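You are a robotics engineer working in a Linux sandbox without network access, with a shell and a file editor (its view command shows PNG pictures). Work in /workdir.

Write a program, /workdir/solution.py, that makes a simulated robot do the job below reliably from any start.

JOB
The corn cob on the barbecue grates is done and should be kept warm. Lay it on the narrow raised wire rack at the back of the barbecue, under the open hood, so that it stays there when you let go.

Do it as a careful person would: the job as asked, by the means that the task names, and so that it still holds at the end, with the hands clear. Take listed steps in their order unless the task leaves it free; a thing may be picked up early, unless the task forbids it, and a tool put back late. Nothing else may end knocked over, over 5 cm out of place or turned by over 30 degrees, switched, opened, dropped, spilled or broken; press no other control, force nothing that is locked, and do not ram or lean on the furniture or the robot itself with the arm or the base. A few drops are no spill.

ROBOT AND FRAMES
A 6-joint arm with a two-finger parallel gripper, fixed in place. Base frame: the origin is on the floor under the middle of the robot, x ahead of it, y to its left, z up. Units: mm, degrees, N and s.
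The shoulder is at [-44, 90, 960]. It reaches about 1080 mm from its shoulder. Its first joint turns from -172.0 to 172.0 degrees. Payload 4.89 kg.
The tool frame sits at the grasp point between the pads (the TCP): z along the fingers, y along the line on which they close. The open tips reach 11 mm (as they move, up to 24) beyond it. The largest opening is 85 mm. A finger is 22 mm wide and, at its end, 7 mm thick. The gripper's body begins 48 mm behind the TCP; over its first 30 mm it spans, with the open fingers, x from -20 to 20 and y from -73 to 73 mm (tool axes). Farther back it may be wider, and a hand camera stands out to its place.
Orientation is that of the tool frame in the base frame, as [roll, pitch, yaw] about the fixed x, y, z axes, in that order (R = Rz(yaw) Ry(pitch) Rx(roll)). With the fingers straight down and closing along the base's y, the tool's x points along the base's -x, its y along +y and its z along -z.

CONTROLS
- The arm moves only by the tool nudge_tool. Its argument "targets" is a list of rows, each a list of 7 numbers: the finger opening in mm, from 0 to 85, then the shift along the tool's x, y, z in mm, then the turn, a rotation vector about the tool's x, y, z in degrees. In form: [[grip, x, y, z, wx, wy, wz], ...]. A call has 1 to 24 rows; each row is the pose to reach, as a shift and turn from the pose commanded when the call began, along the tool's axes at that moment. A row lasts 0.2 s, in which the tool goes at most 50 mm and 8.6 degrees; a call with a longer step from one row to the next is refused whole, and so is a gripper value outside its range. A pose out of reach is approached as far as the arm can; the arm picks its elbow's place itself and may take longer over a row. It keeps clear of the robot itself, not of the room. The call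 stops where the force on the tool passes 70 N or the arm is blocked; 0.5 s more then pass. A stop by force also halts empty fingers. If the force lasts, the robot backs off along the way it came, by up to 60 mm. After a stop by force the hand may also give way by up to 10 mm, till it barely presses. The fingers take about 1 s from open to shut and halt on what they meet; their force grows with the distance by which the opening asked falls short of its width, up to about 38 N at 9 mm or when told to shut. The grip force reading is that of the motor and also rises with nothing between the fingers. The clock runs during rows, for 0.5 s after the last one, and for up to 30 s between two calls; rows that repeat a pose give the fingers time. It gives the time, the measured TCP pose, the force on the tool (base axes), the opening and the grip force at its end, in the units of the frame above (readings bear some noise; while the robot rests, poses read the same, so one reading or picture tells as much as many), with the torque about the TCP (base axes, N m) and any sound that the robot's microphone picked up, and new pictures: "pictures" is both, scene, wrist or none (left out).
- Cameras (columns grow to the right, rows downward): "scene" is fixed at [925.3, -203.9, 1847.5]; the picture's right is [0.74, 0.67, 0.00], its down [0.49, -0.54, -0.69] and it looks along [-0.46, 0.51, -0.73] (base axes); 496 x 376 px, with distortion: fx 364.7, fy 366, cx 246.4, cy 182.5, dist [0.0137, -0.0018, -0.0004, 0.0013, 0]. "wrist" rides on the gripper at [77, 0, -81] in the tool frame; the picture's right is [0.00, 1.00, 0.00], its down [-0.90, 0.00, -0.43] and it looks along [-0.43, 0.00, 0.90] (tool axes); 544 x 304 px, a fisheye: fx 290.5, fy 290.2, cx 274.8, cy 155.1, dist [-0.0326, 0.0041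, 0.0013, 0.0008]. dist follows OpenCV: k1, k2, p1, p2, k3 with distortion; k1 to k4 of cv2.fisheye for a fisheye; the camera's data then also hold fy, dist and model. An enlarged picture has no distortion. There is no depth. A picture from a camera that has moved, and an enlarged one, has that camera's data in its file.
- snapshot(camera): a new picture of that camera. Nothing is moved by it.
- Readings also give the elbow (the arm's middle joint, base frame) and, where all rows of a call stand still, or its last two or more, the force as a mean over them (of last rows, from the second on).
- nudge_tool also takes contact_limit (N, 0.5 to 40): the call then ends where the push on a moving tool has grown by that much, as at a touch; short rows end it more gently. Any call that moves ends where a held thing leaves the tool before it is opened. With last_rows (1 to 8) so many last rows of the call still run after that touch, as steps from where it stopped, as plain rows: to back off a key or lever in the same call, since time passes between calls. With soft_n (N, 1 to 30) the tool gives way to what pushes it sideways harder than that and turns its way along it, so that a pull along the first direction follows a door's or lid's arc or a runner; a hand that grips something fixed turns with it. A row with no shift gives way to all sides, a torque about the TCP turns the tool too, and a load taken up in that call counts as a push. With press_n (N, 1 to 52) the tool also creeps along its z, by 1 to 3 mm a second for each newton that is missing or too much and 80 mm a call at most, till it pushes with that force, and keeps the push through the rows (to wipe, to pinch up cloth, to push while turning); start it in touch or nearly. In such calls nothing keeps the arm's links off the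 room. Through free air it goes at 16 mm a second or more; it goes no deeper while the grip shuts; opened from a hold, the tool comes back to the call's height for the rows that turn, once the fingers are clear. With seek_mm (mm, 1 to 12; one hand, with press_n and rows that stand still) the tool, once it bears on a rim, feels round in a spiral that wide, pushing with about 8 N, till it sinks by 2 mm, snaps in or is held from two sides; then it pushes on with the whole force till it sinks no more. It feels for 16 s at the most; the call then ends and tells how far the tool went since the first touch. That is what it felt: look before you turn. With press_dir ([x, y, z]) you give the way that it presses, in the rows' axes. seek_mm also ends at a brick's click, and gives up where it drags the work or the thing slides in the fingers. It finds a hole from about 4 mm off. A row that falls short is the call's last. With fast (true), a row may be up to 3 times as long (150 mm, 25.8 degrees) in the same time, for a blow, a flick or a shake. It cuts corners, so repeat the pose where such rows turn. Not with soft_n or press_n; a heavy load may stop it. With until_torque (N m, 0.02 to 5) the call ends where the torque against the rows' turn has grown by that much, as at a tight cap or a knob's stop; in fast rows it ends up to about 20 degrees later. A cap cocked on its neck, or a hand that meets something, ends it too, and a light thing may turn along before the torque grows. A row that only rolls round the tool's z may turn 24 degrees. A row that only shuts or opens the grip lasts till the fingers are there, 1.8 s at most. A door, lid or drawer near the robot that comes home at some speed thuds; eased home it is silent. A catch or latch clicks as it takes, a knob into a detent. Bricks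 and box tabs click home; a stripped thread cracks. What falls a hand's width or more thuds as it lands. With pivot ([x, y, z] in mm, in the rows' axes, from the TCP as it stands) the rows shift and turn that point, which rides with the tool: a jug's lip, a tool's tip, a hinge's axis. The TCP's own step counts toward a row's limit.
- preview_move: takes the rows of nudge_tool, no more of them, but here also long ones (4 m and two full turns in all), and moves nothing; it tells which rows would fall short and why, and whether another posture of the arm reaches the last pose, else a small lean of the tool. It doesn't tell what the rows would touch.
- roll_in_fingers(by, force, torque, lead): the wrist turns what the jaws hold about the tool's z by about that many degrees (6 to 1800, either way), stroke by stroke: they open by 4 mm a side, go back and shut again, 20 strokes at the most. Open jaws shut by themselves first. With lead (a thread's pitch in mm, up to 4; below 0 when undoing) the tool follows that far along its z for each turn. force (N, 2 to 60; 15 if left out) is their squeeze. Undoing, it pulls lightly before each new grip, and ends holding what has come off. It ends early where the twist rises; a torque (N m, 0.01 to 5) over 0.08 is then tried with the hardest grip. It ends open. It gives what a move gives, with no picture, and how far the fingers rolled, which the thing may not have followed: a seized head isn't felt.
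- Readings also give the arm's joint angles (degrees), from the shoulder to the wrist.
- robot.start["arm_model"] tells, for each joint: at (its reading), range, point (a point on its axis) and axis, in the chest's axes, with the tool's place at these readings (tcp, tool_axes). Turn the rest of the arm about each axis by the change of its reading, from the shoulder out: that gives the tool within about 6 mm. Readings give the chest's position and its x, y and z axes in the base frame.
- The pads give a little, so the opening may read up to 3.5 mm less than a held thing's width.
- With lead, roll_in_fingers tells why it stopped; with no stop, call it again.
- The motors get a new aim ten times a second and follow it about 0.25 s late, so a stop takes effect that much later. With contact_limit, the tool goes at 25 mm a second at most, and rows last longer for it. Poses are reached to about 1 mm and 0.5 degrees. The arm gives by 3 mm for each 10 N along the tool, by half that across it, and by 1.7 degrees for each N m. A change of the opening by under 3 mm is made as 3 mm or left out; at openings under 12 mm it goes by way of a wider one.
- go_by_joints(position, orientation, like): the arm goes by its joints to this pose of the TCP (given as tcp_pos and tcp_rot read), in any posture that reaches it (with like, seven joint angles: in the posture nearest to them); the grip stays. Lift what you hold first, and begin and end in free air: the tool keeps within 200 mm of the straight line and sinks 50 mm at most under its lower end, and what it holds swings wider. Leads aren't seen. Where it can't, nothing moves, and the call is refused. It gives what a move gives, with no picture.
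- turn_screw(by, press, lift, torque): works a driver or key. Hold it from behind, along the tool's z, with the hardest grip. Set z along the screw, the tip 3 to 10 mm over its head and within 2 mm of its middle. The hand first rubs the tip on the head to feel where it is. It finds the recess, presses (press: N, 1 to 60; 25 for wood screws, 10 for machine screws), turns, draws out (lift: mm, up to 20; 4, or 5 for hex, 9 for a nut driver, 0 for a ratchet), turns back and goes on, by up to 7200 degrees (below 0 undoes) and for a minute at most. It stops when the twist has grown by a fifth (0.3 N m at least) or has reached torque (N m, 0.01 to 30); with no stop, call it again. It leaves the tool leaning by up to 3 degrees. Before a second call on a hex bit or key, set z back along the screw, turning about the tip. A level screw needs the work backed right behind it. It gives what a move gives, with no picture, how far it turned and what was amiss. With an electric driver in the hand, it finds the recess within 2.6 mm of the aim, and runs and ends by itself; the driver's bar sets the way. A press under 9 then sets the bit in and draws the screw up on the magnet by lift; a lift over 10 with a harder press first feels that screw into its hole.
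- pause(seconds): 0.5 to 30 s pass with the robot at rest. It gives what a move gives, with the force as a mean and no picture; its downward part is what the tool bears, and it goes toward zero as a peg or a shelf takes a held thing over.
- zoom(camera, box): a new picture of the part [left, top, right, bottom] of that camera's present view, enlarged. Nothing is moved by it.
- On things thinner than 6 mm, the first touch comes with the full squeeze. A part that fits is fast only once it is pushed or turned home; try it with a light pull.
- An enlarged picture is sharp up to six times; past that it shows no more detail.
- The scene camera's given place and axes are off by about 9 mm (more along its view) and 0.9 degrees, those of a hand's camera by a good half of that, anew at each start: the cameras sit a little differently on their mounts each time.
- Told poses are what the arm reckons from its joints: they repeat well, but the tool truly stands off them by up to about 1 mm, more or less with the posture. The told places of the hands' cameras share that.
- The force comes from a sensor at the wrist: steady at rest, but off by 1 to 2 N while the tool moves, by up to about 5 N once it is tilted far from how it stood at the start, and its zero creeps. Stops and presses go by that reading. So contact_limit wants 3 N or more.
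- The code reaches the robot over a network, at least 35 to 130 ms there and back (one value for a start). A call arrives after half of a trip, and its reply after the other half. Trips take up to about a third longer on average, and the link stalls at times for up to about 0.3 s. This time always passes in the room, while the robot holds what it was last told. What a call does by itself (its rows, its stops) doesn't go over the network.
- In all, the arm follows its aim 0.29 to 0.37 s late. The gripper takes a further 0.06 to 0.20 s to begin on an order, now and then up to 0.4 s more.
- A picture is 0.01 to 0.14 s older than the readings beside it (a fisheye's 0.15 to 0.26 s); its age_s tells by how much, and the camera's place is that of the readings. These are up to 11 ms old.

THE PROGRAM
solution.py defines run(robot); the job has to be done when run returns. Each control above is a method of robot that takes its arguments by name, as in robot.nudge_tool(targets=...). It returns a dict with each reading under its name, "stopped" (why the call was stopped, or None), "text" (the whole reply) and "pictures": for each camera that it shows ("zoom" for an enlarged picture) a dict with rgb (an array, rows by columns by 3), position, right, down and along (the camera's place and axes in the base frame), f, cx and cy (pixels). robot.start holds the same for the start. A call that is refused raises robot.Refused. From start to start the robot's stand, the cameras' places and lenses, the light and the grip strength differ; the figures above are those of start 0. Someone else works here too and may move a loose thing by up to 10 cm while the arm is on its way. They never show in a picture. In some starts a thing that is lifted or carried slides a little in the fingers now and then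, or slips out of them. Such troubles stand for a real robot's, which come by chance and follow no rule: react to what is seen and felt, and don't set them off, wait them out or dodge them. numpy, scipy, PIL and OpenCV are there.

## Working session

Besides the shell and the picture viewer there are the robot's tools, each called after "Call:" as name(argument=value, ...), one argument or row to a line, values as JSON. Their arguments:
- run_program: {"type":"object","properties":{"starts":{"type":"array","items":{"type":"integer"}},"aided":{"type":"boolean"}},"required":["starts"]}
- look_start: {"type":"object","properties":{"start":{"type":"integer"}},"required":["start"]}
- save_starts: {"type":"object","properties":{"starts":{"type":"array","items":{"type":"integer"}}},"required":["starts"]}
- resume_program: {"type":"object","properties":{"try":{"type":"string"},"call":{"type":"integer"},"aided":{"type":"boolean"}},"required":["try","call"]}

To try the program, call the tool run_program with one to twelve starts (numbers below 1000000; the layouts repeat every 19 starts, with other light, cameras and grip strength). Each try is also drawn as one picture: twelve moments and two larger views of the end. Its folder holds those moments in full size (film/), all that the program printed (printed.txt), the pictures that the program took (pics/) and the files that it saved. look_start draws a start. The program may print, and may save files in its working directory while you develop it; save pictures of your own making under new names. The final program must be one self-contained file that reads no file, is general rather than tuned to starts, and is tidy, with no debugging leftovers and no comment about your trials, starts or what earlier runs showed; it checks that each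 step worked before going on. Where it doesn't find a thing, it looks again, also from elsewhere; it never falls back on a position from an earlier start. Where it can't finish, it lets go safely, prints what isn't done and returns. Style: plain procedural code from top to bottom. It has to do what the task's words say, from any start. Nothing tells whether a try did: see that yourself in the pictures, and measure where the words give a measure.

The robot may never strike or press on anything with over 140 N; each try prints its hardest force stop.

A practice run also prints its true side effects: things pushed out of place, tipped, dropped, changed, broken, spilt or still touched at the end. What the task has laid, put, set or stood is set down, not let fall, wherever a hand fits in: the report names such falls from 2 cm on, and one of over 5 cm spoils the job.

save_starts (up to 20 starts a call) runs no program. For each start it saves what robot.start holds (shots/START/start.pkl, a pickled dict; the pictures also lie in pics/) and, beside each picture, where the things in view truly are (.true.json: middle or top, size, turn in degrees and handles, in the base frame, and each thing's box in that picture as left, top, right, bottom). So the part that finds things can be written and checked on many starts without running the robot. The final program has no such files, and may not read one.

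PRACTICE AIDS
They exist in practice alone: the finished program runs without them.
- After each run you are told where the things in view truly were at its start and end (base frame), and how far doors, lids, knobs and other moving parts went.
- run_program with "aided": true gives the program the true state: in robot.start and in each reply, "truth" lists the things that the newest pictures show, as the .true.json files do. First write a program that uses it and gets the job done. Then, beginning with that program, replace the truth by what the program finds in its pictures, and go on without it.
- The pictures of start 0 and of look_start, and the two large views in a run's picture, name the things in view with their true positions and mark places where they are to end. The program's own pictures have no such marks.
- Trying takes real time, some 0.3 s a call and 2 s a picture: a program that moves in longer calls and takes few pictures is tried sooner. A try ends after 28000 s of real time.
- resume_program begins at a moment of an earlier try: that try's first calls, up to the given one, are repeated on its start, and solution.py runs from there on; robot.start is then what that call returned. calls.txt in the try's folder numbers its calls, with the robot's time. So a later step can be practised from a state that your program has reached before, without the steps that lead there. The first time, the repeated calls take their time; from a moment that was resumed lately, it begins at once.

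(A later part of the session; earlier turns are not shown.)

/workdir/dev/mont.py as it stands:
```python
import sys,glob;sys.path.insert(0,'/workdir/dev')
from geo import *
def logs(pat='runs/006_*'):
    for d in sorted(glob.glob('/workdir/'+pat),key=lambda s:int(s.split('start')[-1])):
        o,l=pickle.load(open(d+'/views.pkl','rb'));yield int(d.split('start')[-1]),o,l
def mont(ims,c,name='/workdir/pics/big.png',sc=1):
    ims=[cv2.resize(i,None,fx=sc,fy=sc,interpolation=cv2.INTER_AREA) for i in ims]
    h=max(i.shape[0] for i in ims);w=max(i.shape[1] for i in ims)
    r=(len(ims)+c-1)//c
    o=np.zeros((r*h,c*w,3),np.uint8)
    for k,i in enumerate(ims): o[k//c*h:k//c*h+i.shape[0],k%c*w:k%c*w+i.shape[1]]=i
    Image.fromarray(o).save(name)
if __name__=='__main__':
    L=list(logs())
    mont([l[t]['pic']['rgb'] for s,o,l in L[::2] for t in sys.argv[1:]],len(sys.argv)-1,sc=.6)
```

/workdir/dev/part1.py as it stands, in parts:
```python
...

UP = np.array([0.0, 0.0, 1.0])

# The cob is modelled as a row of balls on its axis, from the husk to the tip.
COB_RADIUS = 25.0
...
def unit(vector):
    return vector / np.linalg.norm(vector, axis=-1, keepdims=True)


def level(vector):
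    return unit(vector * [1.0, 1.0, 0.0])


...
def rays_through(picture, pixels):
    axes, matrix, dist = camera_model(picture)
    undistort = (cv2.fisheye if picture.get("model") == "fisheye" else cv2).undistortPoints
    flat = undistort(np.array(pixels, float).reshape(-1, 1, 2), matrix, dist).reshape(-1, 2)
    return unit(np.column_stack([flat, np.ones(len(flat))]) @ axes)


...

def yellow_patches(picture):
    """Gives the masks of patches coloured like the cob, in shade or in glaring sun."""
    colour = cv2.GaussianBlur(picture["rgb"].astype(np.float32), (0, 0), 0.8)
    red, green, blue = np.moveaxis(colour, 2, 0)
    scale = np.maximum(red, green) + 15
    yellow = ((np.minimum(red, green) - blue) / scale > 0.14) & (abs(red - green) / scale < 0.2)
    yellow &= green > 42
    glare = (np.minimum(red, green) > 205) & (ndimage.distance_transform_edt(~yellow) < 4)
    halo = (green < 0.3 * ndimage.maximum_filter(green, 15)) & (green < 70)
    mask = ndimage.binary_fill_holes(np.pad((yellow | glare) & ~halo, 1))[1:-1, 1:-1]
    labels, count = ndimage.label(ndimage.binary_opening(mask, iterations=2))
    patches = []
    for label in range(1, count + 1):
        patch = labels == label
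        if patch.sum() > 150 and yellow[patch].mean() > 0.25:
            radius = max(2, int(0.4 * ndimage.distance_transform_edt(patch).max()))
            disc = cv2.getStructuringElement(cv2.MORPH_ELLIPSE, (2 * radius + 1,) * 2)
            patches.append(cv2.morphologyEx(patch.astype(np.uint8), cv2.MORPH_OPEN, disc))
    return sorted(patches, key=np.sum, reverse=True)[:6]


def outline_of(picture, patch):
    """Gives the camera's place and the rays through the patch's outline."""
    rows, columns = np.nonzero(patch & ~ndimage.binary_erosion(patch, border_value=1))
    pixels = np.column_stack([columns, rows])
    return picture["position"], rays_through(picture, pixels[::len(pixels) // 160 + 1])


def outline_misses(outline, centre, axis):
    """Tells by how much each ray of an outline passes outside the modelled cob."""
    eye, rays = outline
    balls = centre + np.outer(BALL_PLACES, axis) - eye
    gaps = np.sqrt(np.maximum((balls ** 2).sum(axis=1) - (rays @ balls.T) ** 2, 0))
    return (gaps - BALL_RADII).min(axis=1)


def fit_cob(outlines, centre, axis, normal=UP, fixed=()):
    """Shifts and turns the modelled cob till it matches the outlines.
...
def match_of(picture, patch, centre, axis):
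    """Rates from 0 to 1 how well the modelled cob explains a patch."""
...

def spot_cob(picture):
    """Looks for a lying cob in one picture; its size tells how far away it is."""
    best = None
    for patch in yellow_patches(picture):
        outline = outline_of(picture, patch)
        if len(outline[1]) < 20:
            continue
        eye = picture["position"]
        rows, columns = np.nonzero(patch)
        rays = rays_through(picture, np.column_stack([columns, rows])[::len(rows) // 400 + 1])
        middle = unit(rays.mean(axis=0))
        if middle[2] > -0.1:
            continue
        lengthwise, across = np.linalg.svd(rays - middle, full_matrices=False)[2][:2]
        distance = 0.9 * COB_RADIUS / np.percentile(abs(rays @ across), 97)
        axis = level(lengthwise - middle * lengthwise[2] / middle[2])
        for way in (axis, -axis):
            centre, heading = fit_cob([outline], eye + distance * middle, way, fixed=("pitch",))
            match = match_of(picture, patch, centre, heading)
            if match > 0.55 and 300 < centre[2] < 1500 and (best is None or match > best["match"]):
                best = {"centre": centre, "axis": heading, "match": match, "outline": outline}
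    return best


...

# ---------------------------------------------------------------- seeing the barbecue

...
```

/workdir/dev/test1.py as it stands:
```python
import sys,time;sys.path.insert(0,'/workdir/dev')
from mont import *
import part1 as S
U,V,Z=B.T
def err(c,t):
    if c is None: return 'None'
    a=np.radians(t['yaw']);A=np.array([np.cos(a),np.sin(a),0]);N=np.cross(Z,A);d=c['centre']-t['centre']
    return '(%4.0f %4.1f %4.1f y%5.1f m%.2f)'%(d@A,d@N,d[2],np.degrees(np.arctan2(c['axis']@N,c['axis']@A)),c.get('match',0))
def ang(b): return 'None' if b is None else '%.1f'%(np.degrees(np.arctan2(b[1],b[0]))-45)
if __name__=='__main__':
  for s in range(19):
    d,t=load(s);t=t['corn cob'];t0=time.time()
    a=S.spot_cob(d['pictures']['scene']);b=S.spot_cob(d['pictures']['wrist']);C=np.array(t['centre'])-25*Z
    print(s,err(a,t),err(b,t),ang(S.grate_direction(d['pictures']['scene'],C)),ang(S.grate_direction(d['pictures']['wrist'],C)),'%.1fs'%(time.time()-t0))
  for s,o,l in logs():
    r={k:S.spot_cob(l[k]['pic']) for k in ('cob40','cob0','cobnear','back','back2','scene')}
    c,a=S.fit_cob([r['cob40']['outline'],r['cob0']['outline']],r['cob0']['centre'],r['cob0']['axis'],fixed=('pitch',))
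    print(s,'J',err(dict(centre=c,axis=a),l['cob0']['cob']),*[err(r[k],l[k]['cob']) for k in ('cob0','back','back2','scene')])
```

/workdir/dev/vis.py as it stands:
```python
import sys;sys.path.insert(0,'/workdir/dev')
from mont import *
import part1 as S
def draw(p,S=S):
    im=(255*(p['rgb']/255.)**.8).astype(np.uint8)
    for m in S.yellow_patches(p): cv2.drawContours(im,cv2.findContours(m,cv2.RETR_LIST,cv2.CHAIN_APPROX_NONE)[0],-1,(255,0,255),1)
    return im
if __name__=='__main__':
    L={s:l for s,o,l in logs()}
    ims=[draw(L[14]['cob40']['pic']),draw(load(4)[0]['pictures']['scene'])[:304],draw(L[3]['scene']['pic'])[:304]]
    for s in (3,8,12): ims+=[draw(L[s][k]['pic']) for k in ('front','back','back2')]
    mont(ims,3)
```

View /workdir/pics/big.png

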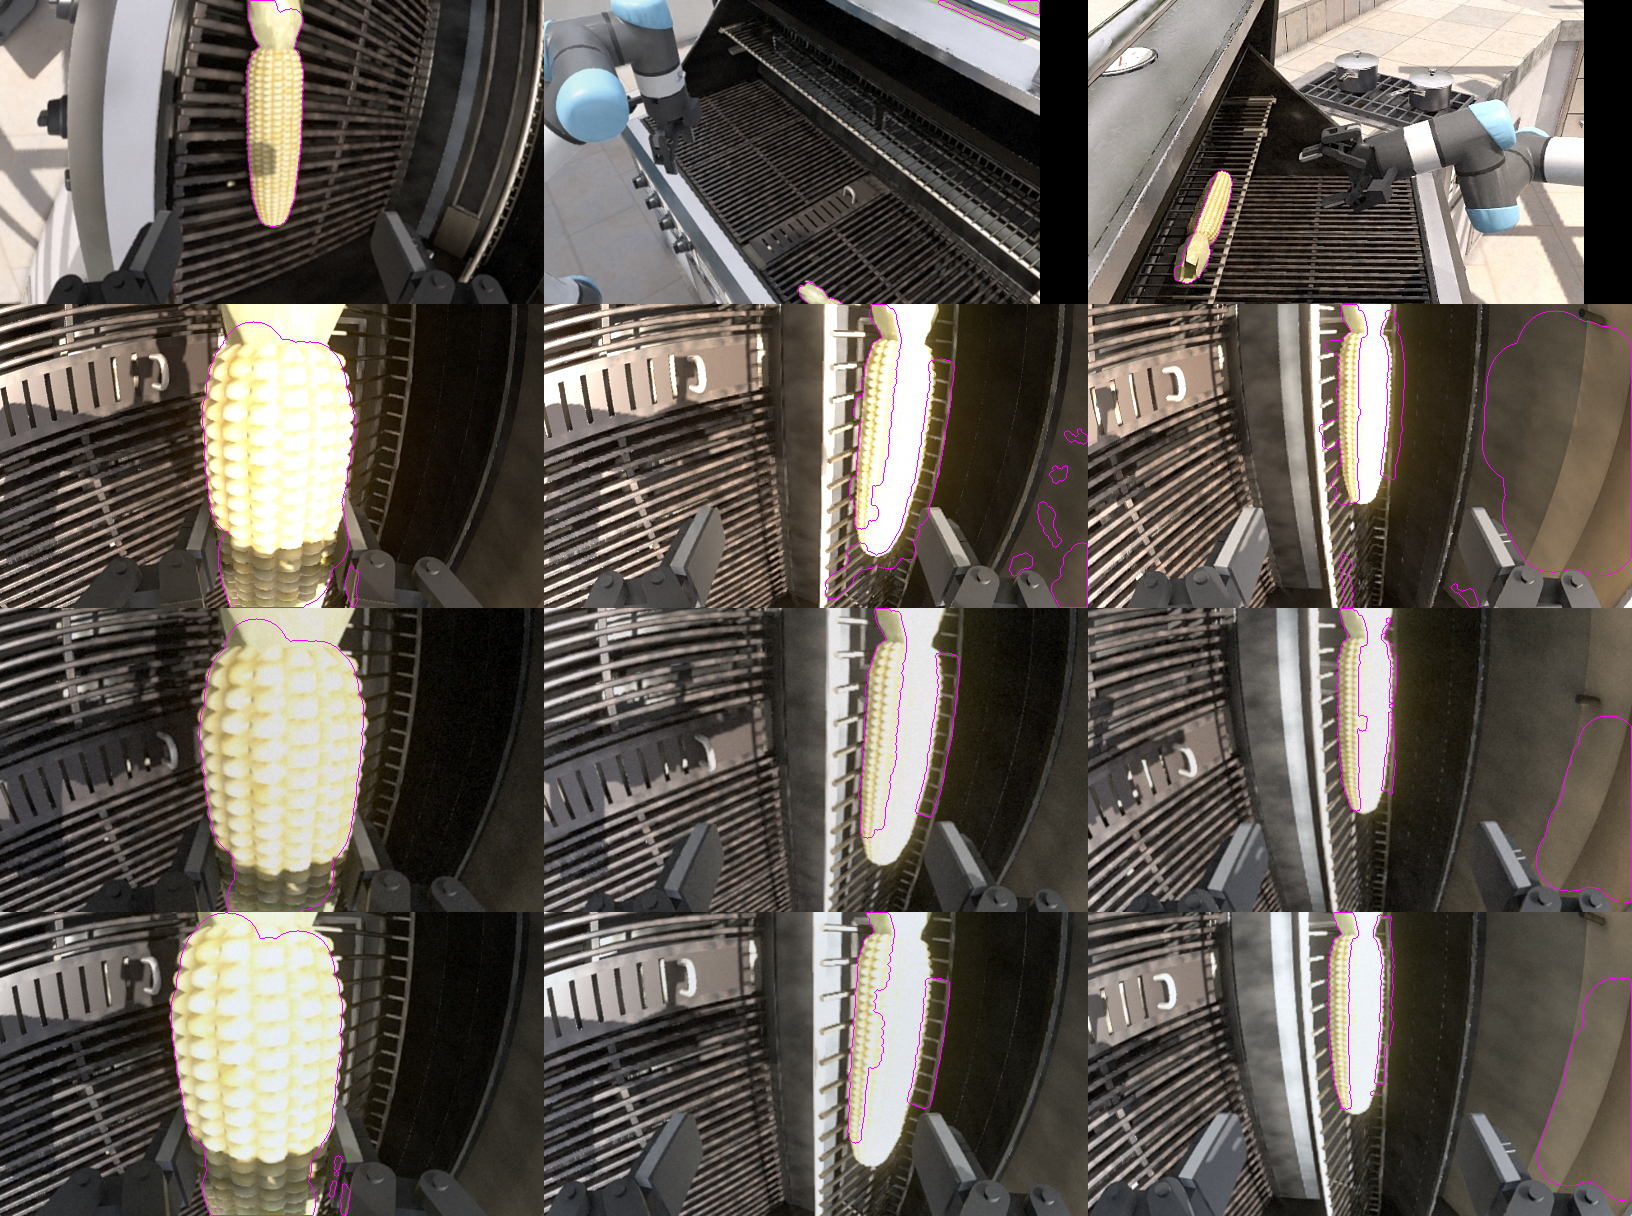

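```bash
cd /workdir; python3 - <<'E'
s=open('dev/part1.py').read()
a=s.index('def yellow_patches');b=s.index('def outline_of')
s=s[:a]+'''def cob_patches(picture):
    """Gives the masks of patches that look like the cob, in shade or in glaring sun."""
    colour = cv2.GaussianBlur(picture["rgb"].astype(np.float32), (0, 0), 0.8)
    red, green, blue = np.moveaxis(colour, 2, 0)
    scale = np.maximum(red, green) + 15
    yellow = ((np.minimum(red, green) - blue) / scale > 0.14) & (abs(red - green) / scale < 0.2)
    yellow &= green > np.clip(0.3 * ndimage.maximum_filter(green, 15), 42, 70)
    bright = np.minimum(red, green) > 150
    glare = np.minimum(red, green) > 200
    patches = []
    for mask in (yellow, yellow | glare, (yellow & bright) | glare):
        labels, count = ndimage.label(ndimage.binary_opening(ndimage.binary_fill_holes(mask), iterations=2))
        for label in 1 + np.flatnonzero(np.bincount(labels.ravel())[1:] > 150):
            patch = (labels == label).astype(np.uint8)
            radius = max(2, int(0.4 * cv2.distanceTransform(np.pad(patch, 1), cv2.DIST_L2, 3).max()))
            disc = cv2.getStructuringElement(cv2.MORPH_ELLIPSE, (2 * radius + 1,) * 2)
            count, parts = cv2.connectedComponents(cv2.morphologyEx(patch, cv2.MORPH_OPEN, disc))
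            for part in (parts == k for k in range(1, count)):
                if part.sum() > 150 and yellow[part].mean() > 0.15 and green[part].mean() > 70:
                    patches.append(part)
    return sorted(patches, key=np.sum, reverse=True)[:15]


'''+s[b:]
s=s.replace('yellow_patches','cob_patches')
a=s.index('def spot_cob');b=s.index('# ---------------------------------------------------------------- seeing the barbecue')
s=s[:a]+'''def is_on_dark(picture, patch):
    """Tells whether a patch stands out from dark surroundings, as on the grates or the rack."""
    grey = picture["rgb"].mean(axis=2)
    around = ndimage.binary_dilation(patch, iterations=9) & ~ndimage.binary_dilation(patch, iterations=3)
    return around.any() and np.median(grey[around]) < 0.6 * np.median(grey[patch])


def spot_cob(picture, height=None):
    """Looks for a lying cob in one picture; without a height, its size tells its distance."""
    eye, best = picture["position"], None
    for patch in cob_patches(picture):
        outline = outline_of(picture, patch)
        rows, columns = np.nonzero(patch)
        rays = rays_through(picture, np.column_stack([columns, rows])[::len(rows) // 400 + 1])
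        middle = unit(rays.mean(axis=0))
        if len(outline[1]) < 20 or middle[2] > -0.1 or not is_on_dark(picture, patch):
            continue
        lengthwise, across = np.linalg.svd(rays - middle, full_matrices=False)[2][:2]
        axis = level(lengthwise - middle * lengthwise[2] / middle[2])
        if height is None:
            distances = COB_RADIUS / np.percentile(abs(rays @ across), 97) * np.arange(0.75, 1.3, 0.08)
        else:
            distances = [(height - eye[2]) / middle[2]]
        for way in (axis, -axis):
            guesses = [eye + d * middle + shift * way for d in distances for shift in range(-75, 76, 15)]
            guess = min(guesses, key=lambda g: np.minimum(abs(outline_misses(outline, g, way)), 10).mean())
            fixed = ("pitch",) if height is None else ("pitch", "height")
            centre, heading = fit_cob([outline], guess, way, fixed=fixed)
            match = match_of(picture, patch, centre, heading)
            in_reach = np.linalg.norm(centre - SHOULDER) < 1300
            if in_reach and match > (best["match"] if best else 0.6):
                best = {"centre": centre, "axis": heading, "match": match, "outline": outline}
    return best


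'''+s[b:]
s=s.replace('UP = np.array([0.0, 0.0, 1.0])\n','UP = np.array([0.0, 0.0, 1.0])\nSHOULDER = np.array([60.0, 0.0, 960.0])\n')
open('dev/part1.py','w').write(s)
E
sed -i 's/yellow_patches/cob_patches/' dev/vis.py; python3 dev/test1.py
```

```text
0 (  11  5.9 -10.9 y -0.8 m1.00) (  59  0.8 -53.0 y  0.8 m0.97) -0.4 0.0 0.4s
1 (  -9 28.8 -5.3 y  0.8 m1.00) (  75 13.8 -40.5 y  1.6 m0.93) 0.8 0.8 0.5s
2 (  12 -7.5 -7.9 y  0.1 m1.00) (  83 23.4 -52.0 y  0.4 m0.96) 0.0 -1.2 0.5s
3 ( -17  8.7 31.1 y  0.9 m0.88) ( -15 -7.1  8.6 y -0.4 m0.95) 1.6 0.0 0.7s
4 (  22 -27.0 14.7 y  0.4 m0.99) (  45 24.6 -48.1 y -1.4 m0.94) -0.8 -0.8 0.5s
5 (  -1 15.8  2.4 y  0.9 m1.00) (  75 -2.3 -59.1 y  0.1 m0.96) -0.4 0.4 0.5s
6 (   4 -6.9  2.2 y  0.8 m1.00) ( -21 -8.5 22.2 y  0.5 m0.97) -0.8 0.4 0.6s
7 (  -6 -19.5 20.2 y -0.5 m1.00) ( -25 -3.7 11.2 y  0.5 m0.96) -0.8 0.8 0.7s
8 ( -11  2.7 -9.1 y  0.7 m1.00) ( -20 -11.1 22.5 y  0.6 m0.90) 0.8 0.4 0.4s
9 ( -18  3.7 -15.2 y -1.5 m0.97) ( -13 -12.6 20.2 y  0.6 m0.91) -1.2 0.0 0.5s
10 (  -0 -26.9 -4.9 y  1.1 m1.00) (  -2 -11.6 10.3 y  0.1 m0.92) -0.4 0.0 0.5s
11 ( -23 -11.4 -21.0 y  0.2 m1.00) (  -6 -8.6  6.4 y  0.0 m0.88) -0.4 -0.4 0.4s
12 ( -41 13.9 -43.9 y  0.2 m1.00) ( -27 -19.8 24.1 y  0.4 m0.93) -0.4 0.8 0.6s
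13 ( -48  5.8 41.9 y  0.0 m0.94) ( -14 -1.7 25.0 y  1.1 m0.99) 0.0 0.0 0.4s
14 ( -33 -0.3  7.5 y  0.0 m0.98) ( -36 -15.0 35.6 y  0.2 m0.96) 0.4 -0.8 0.4s
15 ( -23 28.6 -43.1 y  1.0 m0.99) ( -23 -1.0 -0.2 y  0.8 m0.99) 0.4 0.8 0.4s
16 (  -4 -8.3 16.1 y  0.2 m0.99) ( -17 -5.6 20.4 y  1.1 m0.92) 0.4 0.8 0.5s
17 (   5  9.1  3.9 y  0.3 m0.99) ( -16 -5.6 13.0 y  0.5 m0.97) 0.0 0.0 0.4s
18 (  -0  6.2  2.2 y -0.3 m1.00) ( -18 -3.1 -9.8 y-177.6 m0.81) 0.0 -75.7 0.7s
1 J (   2 -2.8 -2.1 y  0.3 m0.00) (  -1 -2.7  0.9 y  0.3 m1.00) (  10 18.3 -9.5 y -4.7 m0.89) (  21 42.8 -14.4 y -4.6 m0.82) (   4  1.8 37.2 y -0.6 m0.99)
2 J (  -0 -0.5  0.2 y -0.3 m0.00) (  -0 -0.5 -0.5 y -0.3 m1.00) (   0  6.8 -2.5 y -2.9 m1.00) (   2 14.4 -3.5 y -4.6 m0.94) (   4  1.5 -17.9 y -0.1 m1.00)
3 J (  -4 -1.0 -1.8 y -0.3 m0.00) (  -2 -1.2 -5.8 y -0.2 m1.00) (   1 10.4 -6.8 y -2.8 m0.93) (  -0 21.1 -8.1 y -5.3 m0.88) ( 122 24.1 -88.0 y-177.9 m0.74)
4 J (   2  9.0  1.8 y -0.5 m0.00) (   2  9.1 -2.5 y -0.4 m1.00) (   1  3.9  6.8 y -1.6 m0.91) (   0 -5.3 11.5 y -2.8 m0.89) (  25 -17.6  1.9 y -1.1 m1.00)
5 J ( -12 -5.4 -2.5 y -0.2 m0.00) ( -11 -5.7 -4.3 y -0.2 m1.00) ( -11  6.9 -8.4 y -3.0 m0.97) ( -12 -13.4 -0.1 y -1.8 m0.81) (  -3 15.1  7.0 y -0.5 m0.99)
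6 J (   0 -2.2 -2.0 y  0.4 m0.00) (   2 -2.4 -6.3 y  0.3 m1.00) (   9 18.1 -14.5 y -5.1 m0.89) (   6 21.3 -11.9 y -3.8 m0.77) ( -15 10.7 -26.2 y  0.1 m1.00)
8 J (   0  1.2 -0.2 y  0.1 m0.00) (  -2  1.4  1.9 y  0.1 m1.00) ( -45 -19.2 21.9 y-10.4 m0.87) (  25 46.0 -12.8 y -6.5 m0.86) (  -6 -10.5  2.5 y -0.4 m0.98)
9 J (  -1 -1.1  1.5 y  0.3 m0.00) (  -2 -1.0  2.3 y  0.1 m1.00) (  -1  5.4 -2.2 y -1.4 m1.00) (  -1  8.4 -1.2 y -2.3 m1.00) (  -8  5.3 -10.3 y -1.1 m0.99)
10 J (   2 -6.5 -3.2 y  0.1 m0.00) (   2 -6.6 -3.7 y -0.0 m1.00) (   1  5.8 -8.4 y -4.1 m0.96) (  24 43.7 -19.8 y -4.4 m0.83) ( -19 -20.4 -35.4 y  0.8 m1.00)
12 J (  -6 -8.6 -3.2 y  0.0 m0.00) ( -10 -8.0  3.2 y  0.0 m1.00) (  -8  0.3 -6.9 y -2.9 m1.00) (  -7  9.9 -11.6 y -3.5 m0.95) ( -22  3.9 -17.8 y  0.3 m1.00)
14 J (   4  0.7 -1.1 y -0.6 m0.00) (   4  0.6 -2.0 y -0.6 m1.00) (   6 -3.0  5.3 y -1.4 m0.96) (   6 17.8 -4.5 y -5.1 m1.00) ( 104 46.2 -75.4 y -1.2 m0.88)
16 J (  -3  5.2  2.9 y  0.7 m0.00) (  -7  5.4  8.9 y  0.7 m1.00) (  -5  5.4  7.4 y -2.4 m0.88) ( -26 -25.4 17.2 y -3.0 m0.94) (  -6 -12.3 10.8 y -0.4 m0.97)
```

```bash
cd /workdir; ls; ls dev runs; cat dev/part1.py
```

```text
dev
pics
runs
shots
solution.py
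start0
dev:
cyl.py
geo.py
head.py
model.py
mont.py
part1.py
prof.py
rack1.py
seg.py
sheet.py
test1.py
vis.py

runs:
002_start1
003_start0
004_start14
005_start0
006_start1
006_start10
006_start12
006_start14
006_start16
006_start2
006_start3
006_start4
006_start5
006_start6
006_start8
006_start9
007_start14
008_start13
"""Lay the corn cob from the barbecue's grates on the warming rack.

Lengths are in mm and angles in degrees. Places at the barbecue are given as
(along, back, up) from the point of the rack's front bar nearest to the robot.
"""
import cv2
import numpy as np
from scipy import ndimage, optimize
from scipy.spatial.transform import Rotation

UP = np.array([0.0, 0.0, 1.0])
SHOULDER = np.array([60.0, 0.0, 960.0])

# The cob is modelled as a row of balls on its axis, from the husk to the tip.
COB_RADIUS = 25.0
BALL_PLACES = np.arange(-110.0, 115.0, 4.0)
BALL_RADII = np.interp(BALL_PLACES, [-110, -90, -75, -62, -46, -34, 30, 60, 85, 100, 114],
                       [22, 22, 18.5, 15, 23, 25, 25, 24.2, 21.8, 18.5, 13])
BALANCE_POINT = 12.0

# Cross-section of the barbecue as (back, up) from the rack's front bar.
RACK_TOP = 8.0
REAR_RAIL = (161.0, 28.0)
COVER_EDGE = (47.0, 130.0)
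HOOD_LIP = (-55.0, 330.0)


# ---------------------------------------------------------------- geometry

def unit(vector):
    return vector / np.linalg.norm(vector, axis=-1, keepdims=True)


def level(vector):
    return unit(vector * [1.0, 1.0, 0.0])


def turned(vector, axis, degrees):
    return Rotation.from_rotvec(axis * degrees, degrees=True).apply(vector)


def tool_axes(x, z):
    return np.column_stack([x, np.cross(z, x), z])


def camera_model(picture):
    """Gives a picture's axes, its camera matrix and its distortion."""
    axes = np.array([picture["right"], picture["down"], picture["along"]], float)
    matrix = np.array([[picture["f"], 0, picture["cx"]],
                       [0, picture.get("fy", picture["f"]), picture["cy"]], [0, 0, 1]], float)
    return axes, matrix, np.array(picture.get("dist", np.zeros(5)), float)


def project(picture, points):
    """Gives the pixels of points; those behind the camera land outside the picture."""
    axes, matrix, dist = camera_model(picture)
    seen = (points - picture["position"]) @ axes.T
    flat = seen[..., :2] / np.maximum(seen[..., 2:], 1e-6)
    r = np.maximum(np.linalg.norm(flat, axis=-1, keepdims=True), 1e-9)
    if picture.get("model") == "fisheye":
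        angle = np.arctan(r)
        flat = flat / r * angle * np.polyval([*dist[::-1], 1], angle ** 2)
    else:
        flat = flat * np.polyval([dist[1], dist[0], 1], np.minimum(r, 2) ** 2)
    pixels = flat * np.diag(matrix)[:2] + matrix[:2, 2]
    pixels[unit(seen)[..., 2] < 0.2] = -100
    return pixels


def rays_through(picture, pixels):
    axes, matrix, dist = camera_model(picture)
    undistort = (cv2.fisheye if picture.get("model") == "fisheye" else cv2).undistortPoints
    flat = undistort(np.array(pixels, float).reshape(-1, 1, 2), matrix, dist).reshape(-1, 2)
    return unit(np.column_stack([flat, np.ones(len(flat))]) @ axes)


def brightness_at(picture, points):
    """Samples the picture at a grid of points; gives -1 outside of it."""
    pixels = project(picture, points).astype(np.float32)
    grey = picture["rgb"].astype(np.float32).mean(axis=2)
    return cv2.remap(grey, pixels[..., 0], pixels[..., 1], cv2.INTER_LINEAR, borderValue=-1)


# ---------------------------------------------------------------- seeing the cob

def cob_patches(picture):
    """Gives the masks of patches that look like the cob, in shade or in glaring sun."""
    colour = cv2.GaussianBlur(picture["rgb"].astype(np.float32), (0, 0), 0.8)
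    red, green, blue = np.moveaxis(colour, 2, 0)
    scale = np.maximum(red, green) + 15
    yellow = ((np.minimum(red, green) - blue) / scale > 0.14) & (abs(red - green) / scale < 0.2)
    yellow &= green > np.clip(0.3 * ndimage.maximum_filter(green, 15), 42, 70)
    bright = np.minimum(red, green) > 150
    glare = np.minimum(red, green) > 200
    patches = []
    for mask in (yellow, yellow | glare, (yellow & bright) | glare):
        labels, count = ndimage.label(ndimage.binary_opening(ndimage.binary_fill_holes(mask), iterations=2))
        for label in 1 + np.flatnonzero(np.bincount(labels.ravel())[1:] > 150):
            patch = (labels == label).astype(np.uint8)
            radius = max(2, int(0.4 * cv2.distanceTransform(np.pad(patch, 1), cv2.DIST_L2, 3).max()))
            disc = cv2.getStructuringElement(cv2.MORPH_ELLIPSE, (2 * radius + 1,) * 2)
            count, parts = cv2.connectedComponents(cv2.morphologyEx(patch, cv2.MORPH_OPEN, disc))
            for part in (parts == k for k in range(1, count)):
                if part.sum() > 150 and yellow[part].mean() > 0.15 and green[part].mean() > 70:
                    patches.append(part)
    return sorted(patches, key=np.sum, reverse=True)[:15]


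def outline_of(picture, patch):
    """Gives the camera's place and the rays through the patch's outline."""
    rows, columns = np.nonzero(patch & ~ndimage.binary_erosion(patch, border_value=1))
    pixels = np.column_stack([columns, rows])
    return picture["position"], rays_through(picture, pixels[::len(pixels) // 160 + 1])


def outline_misses(outline, centre, axis):
    """Tells by how much each ray of an outline passes outside the modelled cob."""
    eye, rays = outline
    balls = centre + np.outer(BALL_PLACES, axis) - eye
    gaps = np.sqrt(np.maximum((balls ** 2).sum(axis=1) - (rays @ balls.T) ** 2, 0))
    return (gaps - BALL_RADII).min(axis=1)


def fit_cob(outlines, centre, axis, normal=UP, fixed=()):
    """Shifts and turns the modelled cob till it matches the outlines.

    fixed names what may not change: "side", "height", "yaw" or "pitch" (about the normal).
    """
    side = unit(np.cross(normal, axis))
    free = np.array([name not in fixed for name in ("along", "side", "height", "yaw", "pitch")])

    def placed(change):
        c = change * free
        return (centre + c[0] * axis + c[1] * side + c[2] * normal,
                unit(axis + (c[3] * side + c[4] * normal) / 100))

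    def misses(change):
        return np.concatenate([outline_misses(o, *placed(change)) for o in outlines] + [change / 200])

    change = np.zeros(5)
    for loss, scale in (("soft_l1", 4.0), ("cauchy", 1.5)):
        change = optimize.least_squares(misses, change, loss=loss, f_scale=scale, x_scale=10.0,
                                        ftol=1e-4, max_nfev=30).x
    return placed(change)


def match_of(picture, patch, centre, axis):
    """Rates from 0 to 1 how well the modelled cob explains a patch."""
    allowed = max(3.0, 1.5 * np.linalg.norm(centre - picture["position"]) / picture["f"])
    on_outline = np.mean(abs(outline_misses(outline_of(picture, patch), centre, axis)) < allowed)
    columns, rows = np.round(project(picture, centre + np.outer(BALL_PLACES, axis))).astype(int).T
    inside = (columns >= 0) & (columns < patch.shape[1]) & (rows >= 0) & (rows < patch.shape[0])
    if inside.mean() < 0.3:
        return 0.0
    return on_outline * patch[rows[inside], columns[inside]].mean()


def is_on_dark(picture, patch):
    """Tells whether a patch stands out from dark surroundings, as on the grates or the rack."""
    grey = picture["rgb"].mean(axis=2)
    around = ndimage.binary_dilation(patch, iterations=9) & ~ndimage.binary_dilation(patch, iterations=3)
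    return around.any() and np.median(grey[around]) < 0.6 * np.median(grey[patch])


def spot_cob(picture, height=None):
    """Looks for a lying cob in one picture; without a height, its size tells its distance."""
    eye, best = picture["position"], None
    for patch in cob_patches(picture):
        outline = outline_of(picture, patch)
        rows, columns = np.nonzero(patch)
        rays = rays_through(picture, np.column_stack([columns, rows])[::len(rows) // 400 + 1])
        middle = unit(rays.mean(axis=0))
        if len(outline[1]) < 20 or middle[2] > -0.1 or not is_on_dark(picture, patch):
            continue
        lengthwise, across = np.linalg.svd(rays - middle, full_matrices=False)[2][:2]
        axis = level(lengthwise - middle * lengthwise[2] / middle[2])
        if height is None:
            distances = COB_RADIUS / np.percentile(abs(rays @ across), 97) * np.arange(0.75, 1.3, 0.08)
        else:
            distances = [(height - eye[2]) / middle[2]]
        for way in (axis, -axis):
            guesses = [eye + d * middle + shift * way for d in distances for shift in range(-75, 76, 15)]
            guess = min(guesses, key=lambda g: np.minimum(abs(outline_misses(outline, g, way)), 10).mean())
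            fixed = ("pitch",) if height is None else ("pitch", "height")
            centre, heading = fit_cob([outline], guess, way, fixed=fixed)
            match = match_of(picture, patch, centre, heading)
            in_reach = np.linalg.norm(centre - SHOULDER) < 1300
            if in_reach and match > (best["match"] if best else 0.6):
                best = {"centre": centre, "axis": heading, "match": match, "outline": outline}
    return best


# ---------------------------------------------------------------- seeing the barbecue

def grate_direction(picture, spot):
    """Gives the way in which the grates' bars around a spot run, away from the robot."""
    steps = np.arange(-160, 160, 2.0)
    x, y = np.meshgrid(steps, steps)
    grey = brightness_at(picture, spot + np.stack([x, y, 0 * x], axis=-1))
    logs = np.log(np.maximum(grey, 0) + 15)
    stripes = np.tanh(4 * (logs - ndimage.gaussian_filter(logs, 4))) * (grey >= 0)
    window = np.hanning(len(steps))
    power = abs(np.fft.fft2(stripes * np.outer(window, window), (1024, 1024)))
    fx, fy = np.meshgrid(*[np.fft.fftfreq(1024, 2.0)] * 2)
    band = (np.hypot(fx, fy) > 1 / 30) & (np.hypot(fx, fy) < 1 / 13)
    peak = np.argmax(power * band)
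    if power.flat[peak] < 8 * np.median(power[band]) + 100:
        return None
    bars = unit(np.array([-fy.flat[peak], fx.flat[peak], 0.0]))
    return bars if bars @ spot > 0 else -bars


def line_strength(picture, back, places, mount_error):
    """Rates how much a thin bright bar along the barbecue shows at each (back, up) place."""
    along = np.cross(back, UP)
    angles = np.radians(np.arange(-20, 130, 0.1))
    facing = np.sign(picture["along"] @ along)
    pitch, swing = np.meshgrid(angles, facing * np.radians(np.arange(-3, 28, 0.5)))
    rays = np.stack([np.sin(swing), np.cos(swing) * np.sin(pitch), -np.cos(swing) * np.cos(pitch)], -1)
    grey = brightness_at(picture, picture["position"] + rays @ np.array([along, back, UP]))
    profile = np.sqrt(ndimage.gaussian_filter1d(np.median(np.maximum(grey, 0), axis=0), 1.5))
    eye = picture["position"] + np.multiply.outer(mount_error, picture["right"])
    ahead, below = places[0] - eye @ back, eye @ UP - places[1]
    angle, width = np.arctan2(ahead, below), 10 / np.maximum(np.hypot(ahead, below), 50)
    left, a, b, c, right = (np.interp(angle + k * width, angles, profile) for k in (-1, -0.3, 0, 0.3, 1))
    return np.maximum((a + b + c) / 3 - (left + right) / 2, 0.05)


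def locate_bar(pictures, back, backs, heights, mount_errors):
    """Searches a grid for the rack's front bar, with the rear rail where it belongs.

    Gives the bar's (back, up), the wrist camera's sideways mounting error and a rating.
    """
    b, h, error = np.meshgrid(backs, heights, mount_errors)
    front = np.mean([np.log(line_strength(p, back, (b, h), error)) for p in pictures], axis=0)
    rear = np.mean([np.log(line_strength(p, back, (b + REAR_RAIL[0], h + REAR_RAIL[1]), error) + 0.3)
                    for p in pictures], axis=0)
    if len(mount_errors) == 1:
        rear = ndimage.maximum_filter(rear, 7)
        best = np.argmax(front + rear)
    else:
        best = np.argmax(front)
    return b.flat[best], h.flat[best], error.flat[best], np.exp(front.flat[best]), np.exp(rear.flat[best])
```

```bash
cd /workdir; cat dev/head.py; echo ------; cat solution.py | tail -n 90; echo -----; cat dev/geo.py dev/mont.py dev/sheet.py dev/model.py
```

```text
import numpy as np, pickle, cv2
from scipy.spatial.transform import Rotation as Rot

def pose(r):
    return np.array(r['tcp_pos'],float), Rot.from_euler('xyz', r['tcp_rot'], degrees=True).as_matrix()

def move(robot, r, p, R, grip, step=40, turn=7, **kw):
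    while True:
        p0,R0=pose(r)
        d=R0.T@(p-p0); w=Rot.from_matrix(R0.T@R).as_rotvec(degrees=True)
        n=max(1,int(np.ceil(max(np.linalg.norm(d)/step,np.linalg.norm(w)/turn))))
        rows=[[grip,*(d*k/n),*(w*k/n)] for k in range(1,min(n,24)+1)]
        r=robot.nudge_tool(targets=[[float(x) for x in q] for q in rows],**kw)
        if n<=24 or r['stopped']: return r
c=np.sqrt(.5)
U=np.array([c,-c,0]);V=np.array([c,c,0]);Z=np.array([0,0,1.])
def px(p,X):
    q=np.array([p['right'],p['down'],p['along']])@(X-p['position'])
    return q[:2]/q[2]*p['f']+[p['cx'],p['cy']]
def zoomat(robot,X,h=70):
    a=px(robot.start['pictures']['scene'],X)
    a=np.clip(a,[h,h*.76],[496-h,376-h*.76])
    return robot.zoom(camera='scene',box=[int(a[0]-h),int(a[1]-h*.76),int(a[0]+h),int(a[1]+h*.76)])['pictures']['zoom']
def show(tag,r):
    print(tag,r['time_s'],r['tcp_pos'],r['tcp_rot'],'F',r['ft_force'],'M',r['moment'],'w',r['grip_width'],r['gripper_force'],r['stopped'],r['joint angles'])
def R_(tilt,psi=0):
    z=-Z*np.cos(np.radians(tilt))+V*np.sin(np.radians(tilt));x=-U
    return Rot.from_euler('z',psi,degrees=True).as_matrix()@np.c_[x,np.cross(z,x),z]
def tip(w):
    dy=37-(42.7-w/2);return 11+np.sqrt(57.5**2-dy**2)-44
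def cob(robot,o,cam='scene'):
    s=robot.snapshot(camera=cam)
    for x in s['truth']:
        if x['name']=='corn cob':
            q=np.array(x['centre'])-o
            print('   cob uvz',round(q@U),round(q@V),q[2],'yaw',x['yaw'],'tilt',x['tilt'],x['foot_top_z']);return x
    print('   cob unseen')
def hold(robot,g,n=1,**kw):
    return robot.nudge_tool(targets=[[g,0,0,0,0,0,0]]*n,**kw)
------
import numpy as np, pickle, cv2
from scipy.spatial.transform import Rotation as Rot

def pose(r):
    return np.array(r['tcp_pos'],float), Rot.from_euler('xyz', r['tcp_rot'], degrees=True).as_matrix()

def move(robot, r, p, R, grip, step=40, turn=7, **kw):
    while True:
        p0,R0=pose(r)
        d=R0.T@(p-p0); w=Rot.from_matrix(R0.T@R).as_rotvec(degrees=True)
        n=max(1,int(np.ceil(max(np.linalg.norm(d)/step,np.linalg.norm(w)/turn))))
        rows=[[grip,*(d*k/n),*(w*k/n)] for k in range(1,min(n,24)+1)]
        r=robot.nudge_tool(targets=[[float(x) for x in q] for q in rows],**kw)
        if n<=24 or r['stopped']: return r
c=np.sqrt(.5)
U=np.array([c,-c,0]);V=np.array([c,c,0]);Z=np.array([0,0,1.])
def px(p,X):
    q=np.array([p['right'],p['down'],p['along']])@(X-p['position'])
    return q[:2]/q[2]*p['f']+[p['cx'],p['cy']]
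def zoomat(robot,X,h=70):
    a=px(robot.start['pictures']['scene'],X)
    a=np.clip(a,[h,h*.76],[496-h,376-h*.76])
    return robot.zoom(camera='scene',box=[int(a[0]-h),int(a[1]-h*.76),int(a[0]+h),int(a[1]+h*.76)])['pictures']['zoom']
def show(tag,r):
    print(tag,r['time_s'],r['tcp_pos'],r['tcp_rot'],'F',r['ft_force'],'M',r['moment'],'w',r['grip_width'],r['gripper_force'],r['stopped'],r['joint angles'])
def R_(tilt,psi=0):
    z=-Z*np.cos(np.radians(tilt))+V*np.sin(np.radians(tilt));x=-U
    return Rot.from_euler('z',psi,degrees=True).as_matrix()@np.c_[x,np.cross(z,x),z]
def tip(w):
    dy=37-(42.7-w/2);return 11+np.sqrt(57.5**2-dy**2)-44
def cob(robot,o,cam='scene'):
    s=robot.snapshot(camera=cam)
    for x in s['truth']:
        if x['name']=='corn cob':
            q=np.array(x['centre'])-o
            print('   cob uvz',round(q@U),round(q@V),q[2],'yaw',x['yaw'],'tilt',x['tilt'],x['foot_top_z']);return x
    print('   cob unseen')
def hold(robot,g,n=1,**kw):
    return robot.nudge_tool(targets=[[g,0,0,0,0,0,0]]*n,**kw)
def run(robot):
    r=robot.start
    t={x['name']:x for x in r['truth']}
    o=np.array(t['warming rack']['centre'][:2]+[0.])
    u0=60
    def rep(tag,r,rho):
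        q=pose(r)[0]-o;n=np.radians(rho)
        print(tag,rho,'tcp v,z %.1f %.1f'%(q@V,q[2]),'n %.1f'%((q@V+83)*np.cos(n)+(q[2]-1172)*np.sin(n)),r['ft_force'],r['moment'],(r['stopped'] or '')[:30])
    for rho,w,v,z in ((45,50,-58,1222),(45,60,-58,1222),(52,56,-54,1222)):
        R=R_(rho);P=o+u0*U+v*V+z*Z
        r=move(robot,r,P-R[:,2]*120,R,w)
        r=move(robot,r,P-R[:,2]*40,R,w)
        r=move(robot,r,P,R,w,contact_limit=4);rep('in',r,rho)
        r=move(robot,r,P+R[:,1]*40,R,w,step=1.7,contact_limit=3);rep('cover',r,rho)
        r=move(robot,r,P,R,w)
        r=move(robot,r,P+R[:,2]*40,R,w,step=1.7,contact_limit=3);rep('rack',r,rho)
        r=move(robot,r,P-R[:,2]*120,R,w)
-----
import pickle,json,numpy as np,cv2
from PIL import Image
def load(s):
    d=pickle.load(open(f'/workdir/shots/{s}/start.pkl','rb'))
    t=json.load(open(f'/workdir/shots/{s}/pics/000_scene.true.json'))
    return d,{x['name']:x for x in t['things']}
c=np.sqrt(.5)
B=np.array([[c,c,0],[-c,c,0],[0,0,1.]])  # columns u,v,z
def org(t): return np.array(t['warming rack']['centre'][:2]+[0.])
def K(p): return np.array([[p['f'],0,p['cx']],[0,p.get('fy',p['f']),p['cy']],[0,0,1.]])
def Rc(p): return np.array([p['right'],p['down'],p['along']],float)
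def rays(p,uv):
    uv=np.asarray(uv,float).reshape(-1,1,2)
    if p.get('model')=='fisheye': n=cv2.fisheye.undistortPoints(uv,K(p),np.array(p['dist'],float))
    elif p.get('dist') is not None: n=cv2.undistortPoints(uv,K(p),np.array(p['dist'],float))
    else: n=cv2.undistortPoints(uv,K(p),None)
    n=np.c_[n.reshape(-1,2),np.ones(len(uv))]@Rc(p)
    return n/np.linalg.norm(n,axis=1)[:,None]
def proj(p,X):
    q=(np.asarray(X,float).reshape(-1,3)-p['position'])@Rc(p).T
    z=np.zeros(3)
    if p.get('model')=='fisheye': o=cv2.fisheye.projectPoints(q[:,None],z,z,K(p),np.array(p['dist'],float))[0]
    else: o=cv2.projectPoints(q,z,z,K(p),np.array(p['dist'],float) if p.get('dist') is not None else None)[0]
    return o.reshape(-1,2)
def tri(obs):
    A=np.zeros((3,3));b=np.zeros(3)
    for o,d in obs:
        M=np.eye(3)-np.outer(d,d);A+=M;b+=M@o
    x=np.linalg.solve(A,b)
    return x,[round(float(np.linalg.norm(np.cross(x-o,d))),1) for o,d in obs]
import sys,glob;sys.path.insert(0,'/workdir/dev')
from geo import *
def logs(pat='runs/006_*'):
    for d in sorted(glob.glob('/workdir/'+pat),key=lambda s:int(s.split('start')[-1])):
        o,l=pickle.load(open(d+'/views.pkl','rb'));yield int(d.split('start')[-1]),o,l
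def mont(ims,c,name='/workdir/pics/big.png',sc=1):
    ims=[cv2.resize(i,None,fx=sc,fy=sc,interpolation=cv2.INTER_AREA) for i in ims]
    h=max(i.shape[0] for i in ims);w=max(i.shape[1] for i in ims)
    r=(len(ims)+c-1)//c
    o=np.zeros((r*h,c*w,3),np.uint8)
    for k,i in enumerate(ims): o[k//c*h:k//c*h+i.shape[0],k%c*w:k%c*w+i.shape[1]]=i
    Image.fromarray(o).save(name)
if __name__=='__main__':
    L=list(logs())
    mont([l[t]['pic']['rgb'] for s,o,l in L[::2] for t in sys.argv[1:]],len(sys.argv)-1,sc=.6)
import sys,glob,numpy as np
from PIL import Image,ImageDraw
d=sys.argv[1];pat=sys.argv[2] if len(sys.argv)>2 else '*'
fs=sorted(glob.glob(f'{d}/pics/{pat}.png'))
if len(sys.argv)>3: fs=eval('fs['+sys.argv[3]+']')
c=3 if len(fs)<=12 else 4;W,H=(544,304) if c==3 else (435,243)
o=Image.new('RGB',(c*W,(len(fs)+c-1)//c*H))
for k,f in enumerate(fs):
    im=Image.open(f).convert('RGB').point(lambda x:int(255*(x/255)**.7));im.thumbnail((W,H));ImageDraw.Draw(im).text((3,3),f.split('/')[-1],fill=(255,0,0));o.paste(im,(k%c*W,k//c*H))
o.save('/workdir/pics/big.png')
import numpy as np
from scipy.spatial.transform import Rotation as Rot
def box(lo,hi,st=5):
    g=[np.linspace(a,b,max(2,int(abs(b-a)/st)+1)) for a,b in zip(lo,hi)]
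    return np.stack(np.meshgrid(*g),-1).reshape(-1,3)
def link(a,b,r,xw):
    o=[]
    for t in np.linspace(0,1,12):
        c=np.array(a)*(1-t)+np.array(b)*t
        for an in np.arange(0,6.28,.52):
            for x in (-xw,0,xw): o.append([x,c[0]+r*np.cos(an),c[1]+r*np.sin(an)])
    return np.array(o)
def tip(w):
    dy=37-(42.7-w/2);return 11+np.sqrt(57.5**2-dy**2)-44
def hand(w):
    dy=37-(42.7-w/2);dz=np.sqrt(57.5**2-dy**2);a=np.arctan2(37,44)-np.arctan2(dy,dz)
    T=tip(w);sy=13.2+dy;sz=-77.5+dz
    fo=(sy+18,sz-6.5);dr=(30.6+31.5*np.cos(a)+3.8*np.sin(a),-83.5+31.5*np.sin(a)-3.8*np.cos(a))
    pad=box([-11,w/2,T-37.5],[11,w/2+7,T],3)
    f=np.vstack([link((w/2+9,T-14),(w/2+9,T-40),4.5,8),link((sy,sz),fo,6,13),link(fo,dr,6,13),link(dr,(30.6,-83.5),7,13),link((13.2,-77.5),(sy,sz),6,20)])
    m=np.array([1,-1,1])
    body=np.array([[40*np.cos(t),40*np.sin(t),-s] for t in np.arange(0,6.28,.2) for s in np.arange(80,300,6)])
    cam=np.vstack([box([62,-20,-112],[105,20,-70]),box([35,-12,-120],[70,12,-92])])
    bx=box([-66,-18,-125],[-30,18,-70])
    return dict(pad=np.vstack([pad,pad*m]),link=np.vstack([f,f*m]),body=np.vstack([body,box([-20,-40,-80],[20,40,-48])]),cam=cam,box=bx)
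def seg(P,a,b):
    a=np.array(a,float);b=np.array(b,float);t=np.clip((P-a)@(b-a)/((b-a)@(b-a)),0,1)
    return np.linalg.norm(P-a-t[:,None]*(b-a),axis=1)
def frame(lam,rho,psi,flip=False):
    # (u,v,z) frame; wrist leans toward -u by lam, toward -v by rho; cob yawed by psi (its +u end toward the back)
    R0=np.array([[-1,0,0],[0,1,0],[0,0,-1.]])
    if flip: R0=R0@np.diag([-1,-1,1.])
    return (Rot.from_euler('z',psi,degrees=True)*Rot.from_euler('x',rho,degrees=True)*Rot.from_euler('y',-lam,degrees=True)).as_matrix()@R0
def clear(lam,rho,psi,v0,d,w,flip,H=None):
    R=frame(lam,rho,psi,flip);H=H or hand(w)
    c=np.array([0,v0,1200.]);tcp=c-R[:,2]*(tip(49)-d)
    out={}
    for k,P in H.items():
        Q=(tcp+P@R.T)[:,1:]
        cov=min(seg(Q,(-38,1298),(90,1212)).min(),seg(Q,(-138,1501),(100,1501)).min())
        over=(Q[:,0]>-87)
        rk=min((Q[over,1]-1175).min() if over.any() else 99,seg(Q,(-87,1175),(-87,1160)).min())
        out[k]=(round(cov),round(rk))
    return out
if __name__=='__main__':
    H=hand(62)
    for flip in (False,True):
      for lam in (0,20,30,40,50,60,-20,-40,-55):
        for psi in ((0,12) if lam>0 else (0,-12) if lam<0 else (0,)):
          for rho in (20,30,40,50):
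            best=None
            for v0 in range(20,-80,-2):
                o=clear(lam,rho,psi,v0,12,62,flip,H)
                if min(x[0] for x in o.values())>=12 and all(min(x[0] for x in clear(lam,rho,psi,q,12,62,flip,H).values())>=11 for q in range(v0-6,-100,-8)): best=v0;break
            if best is not None: print(flip,lam,psi,rho,best,o)
```

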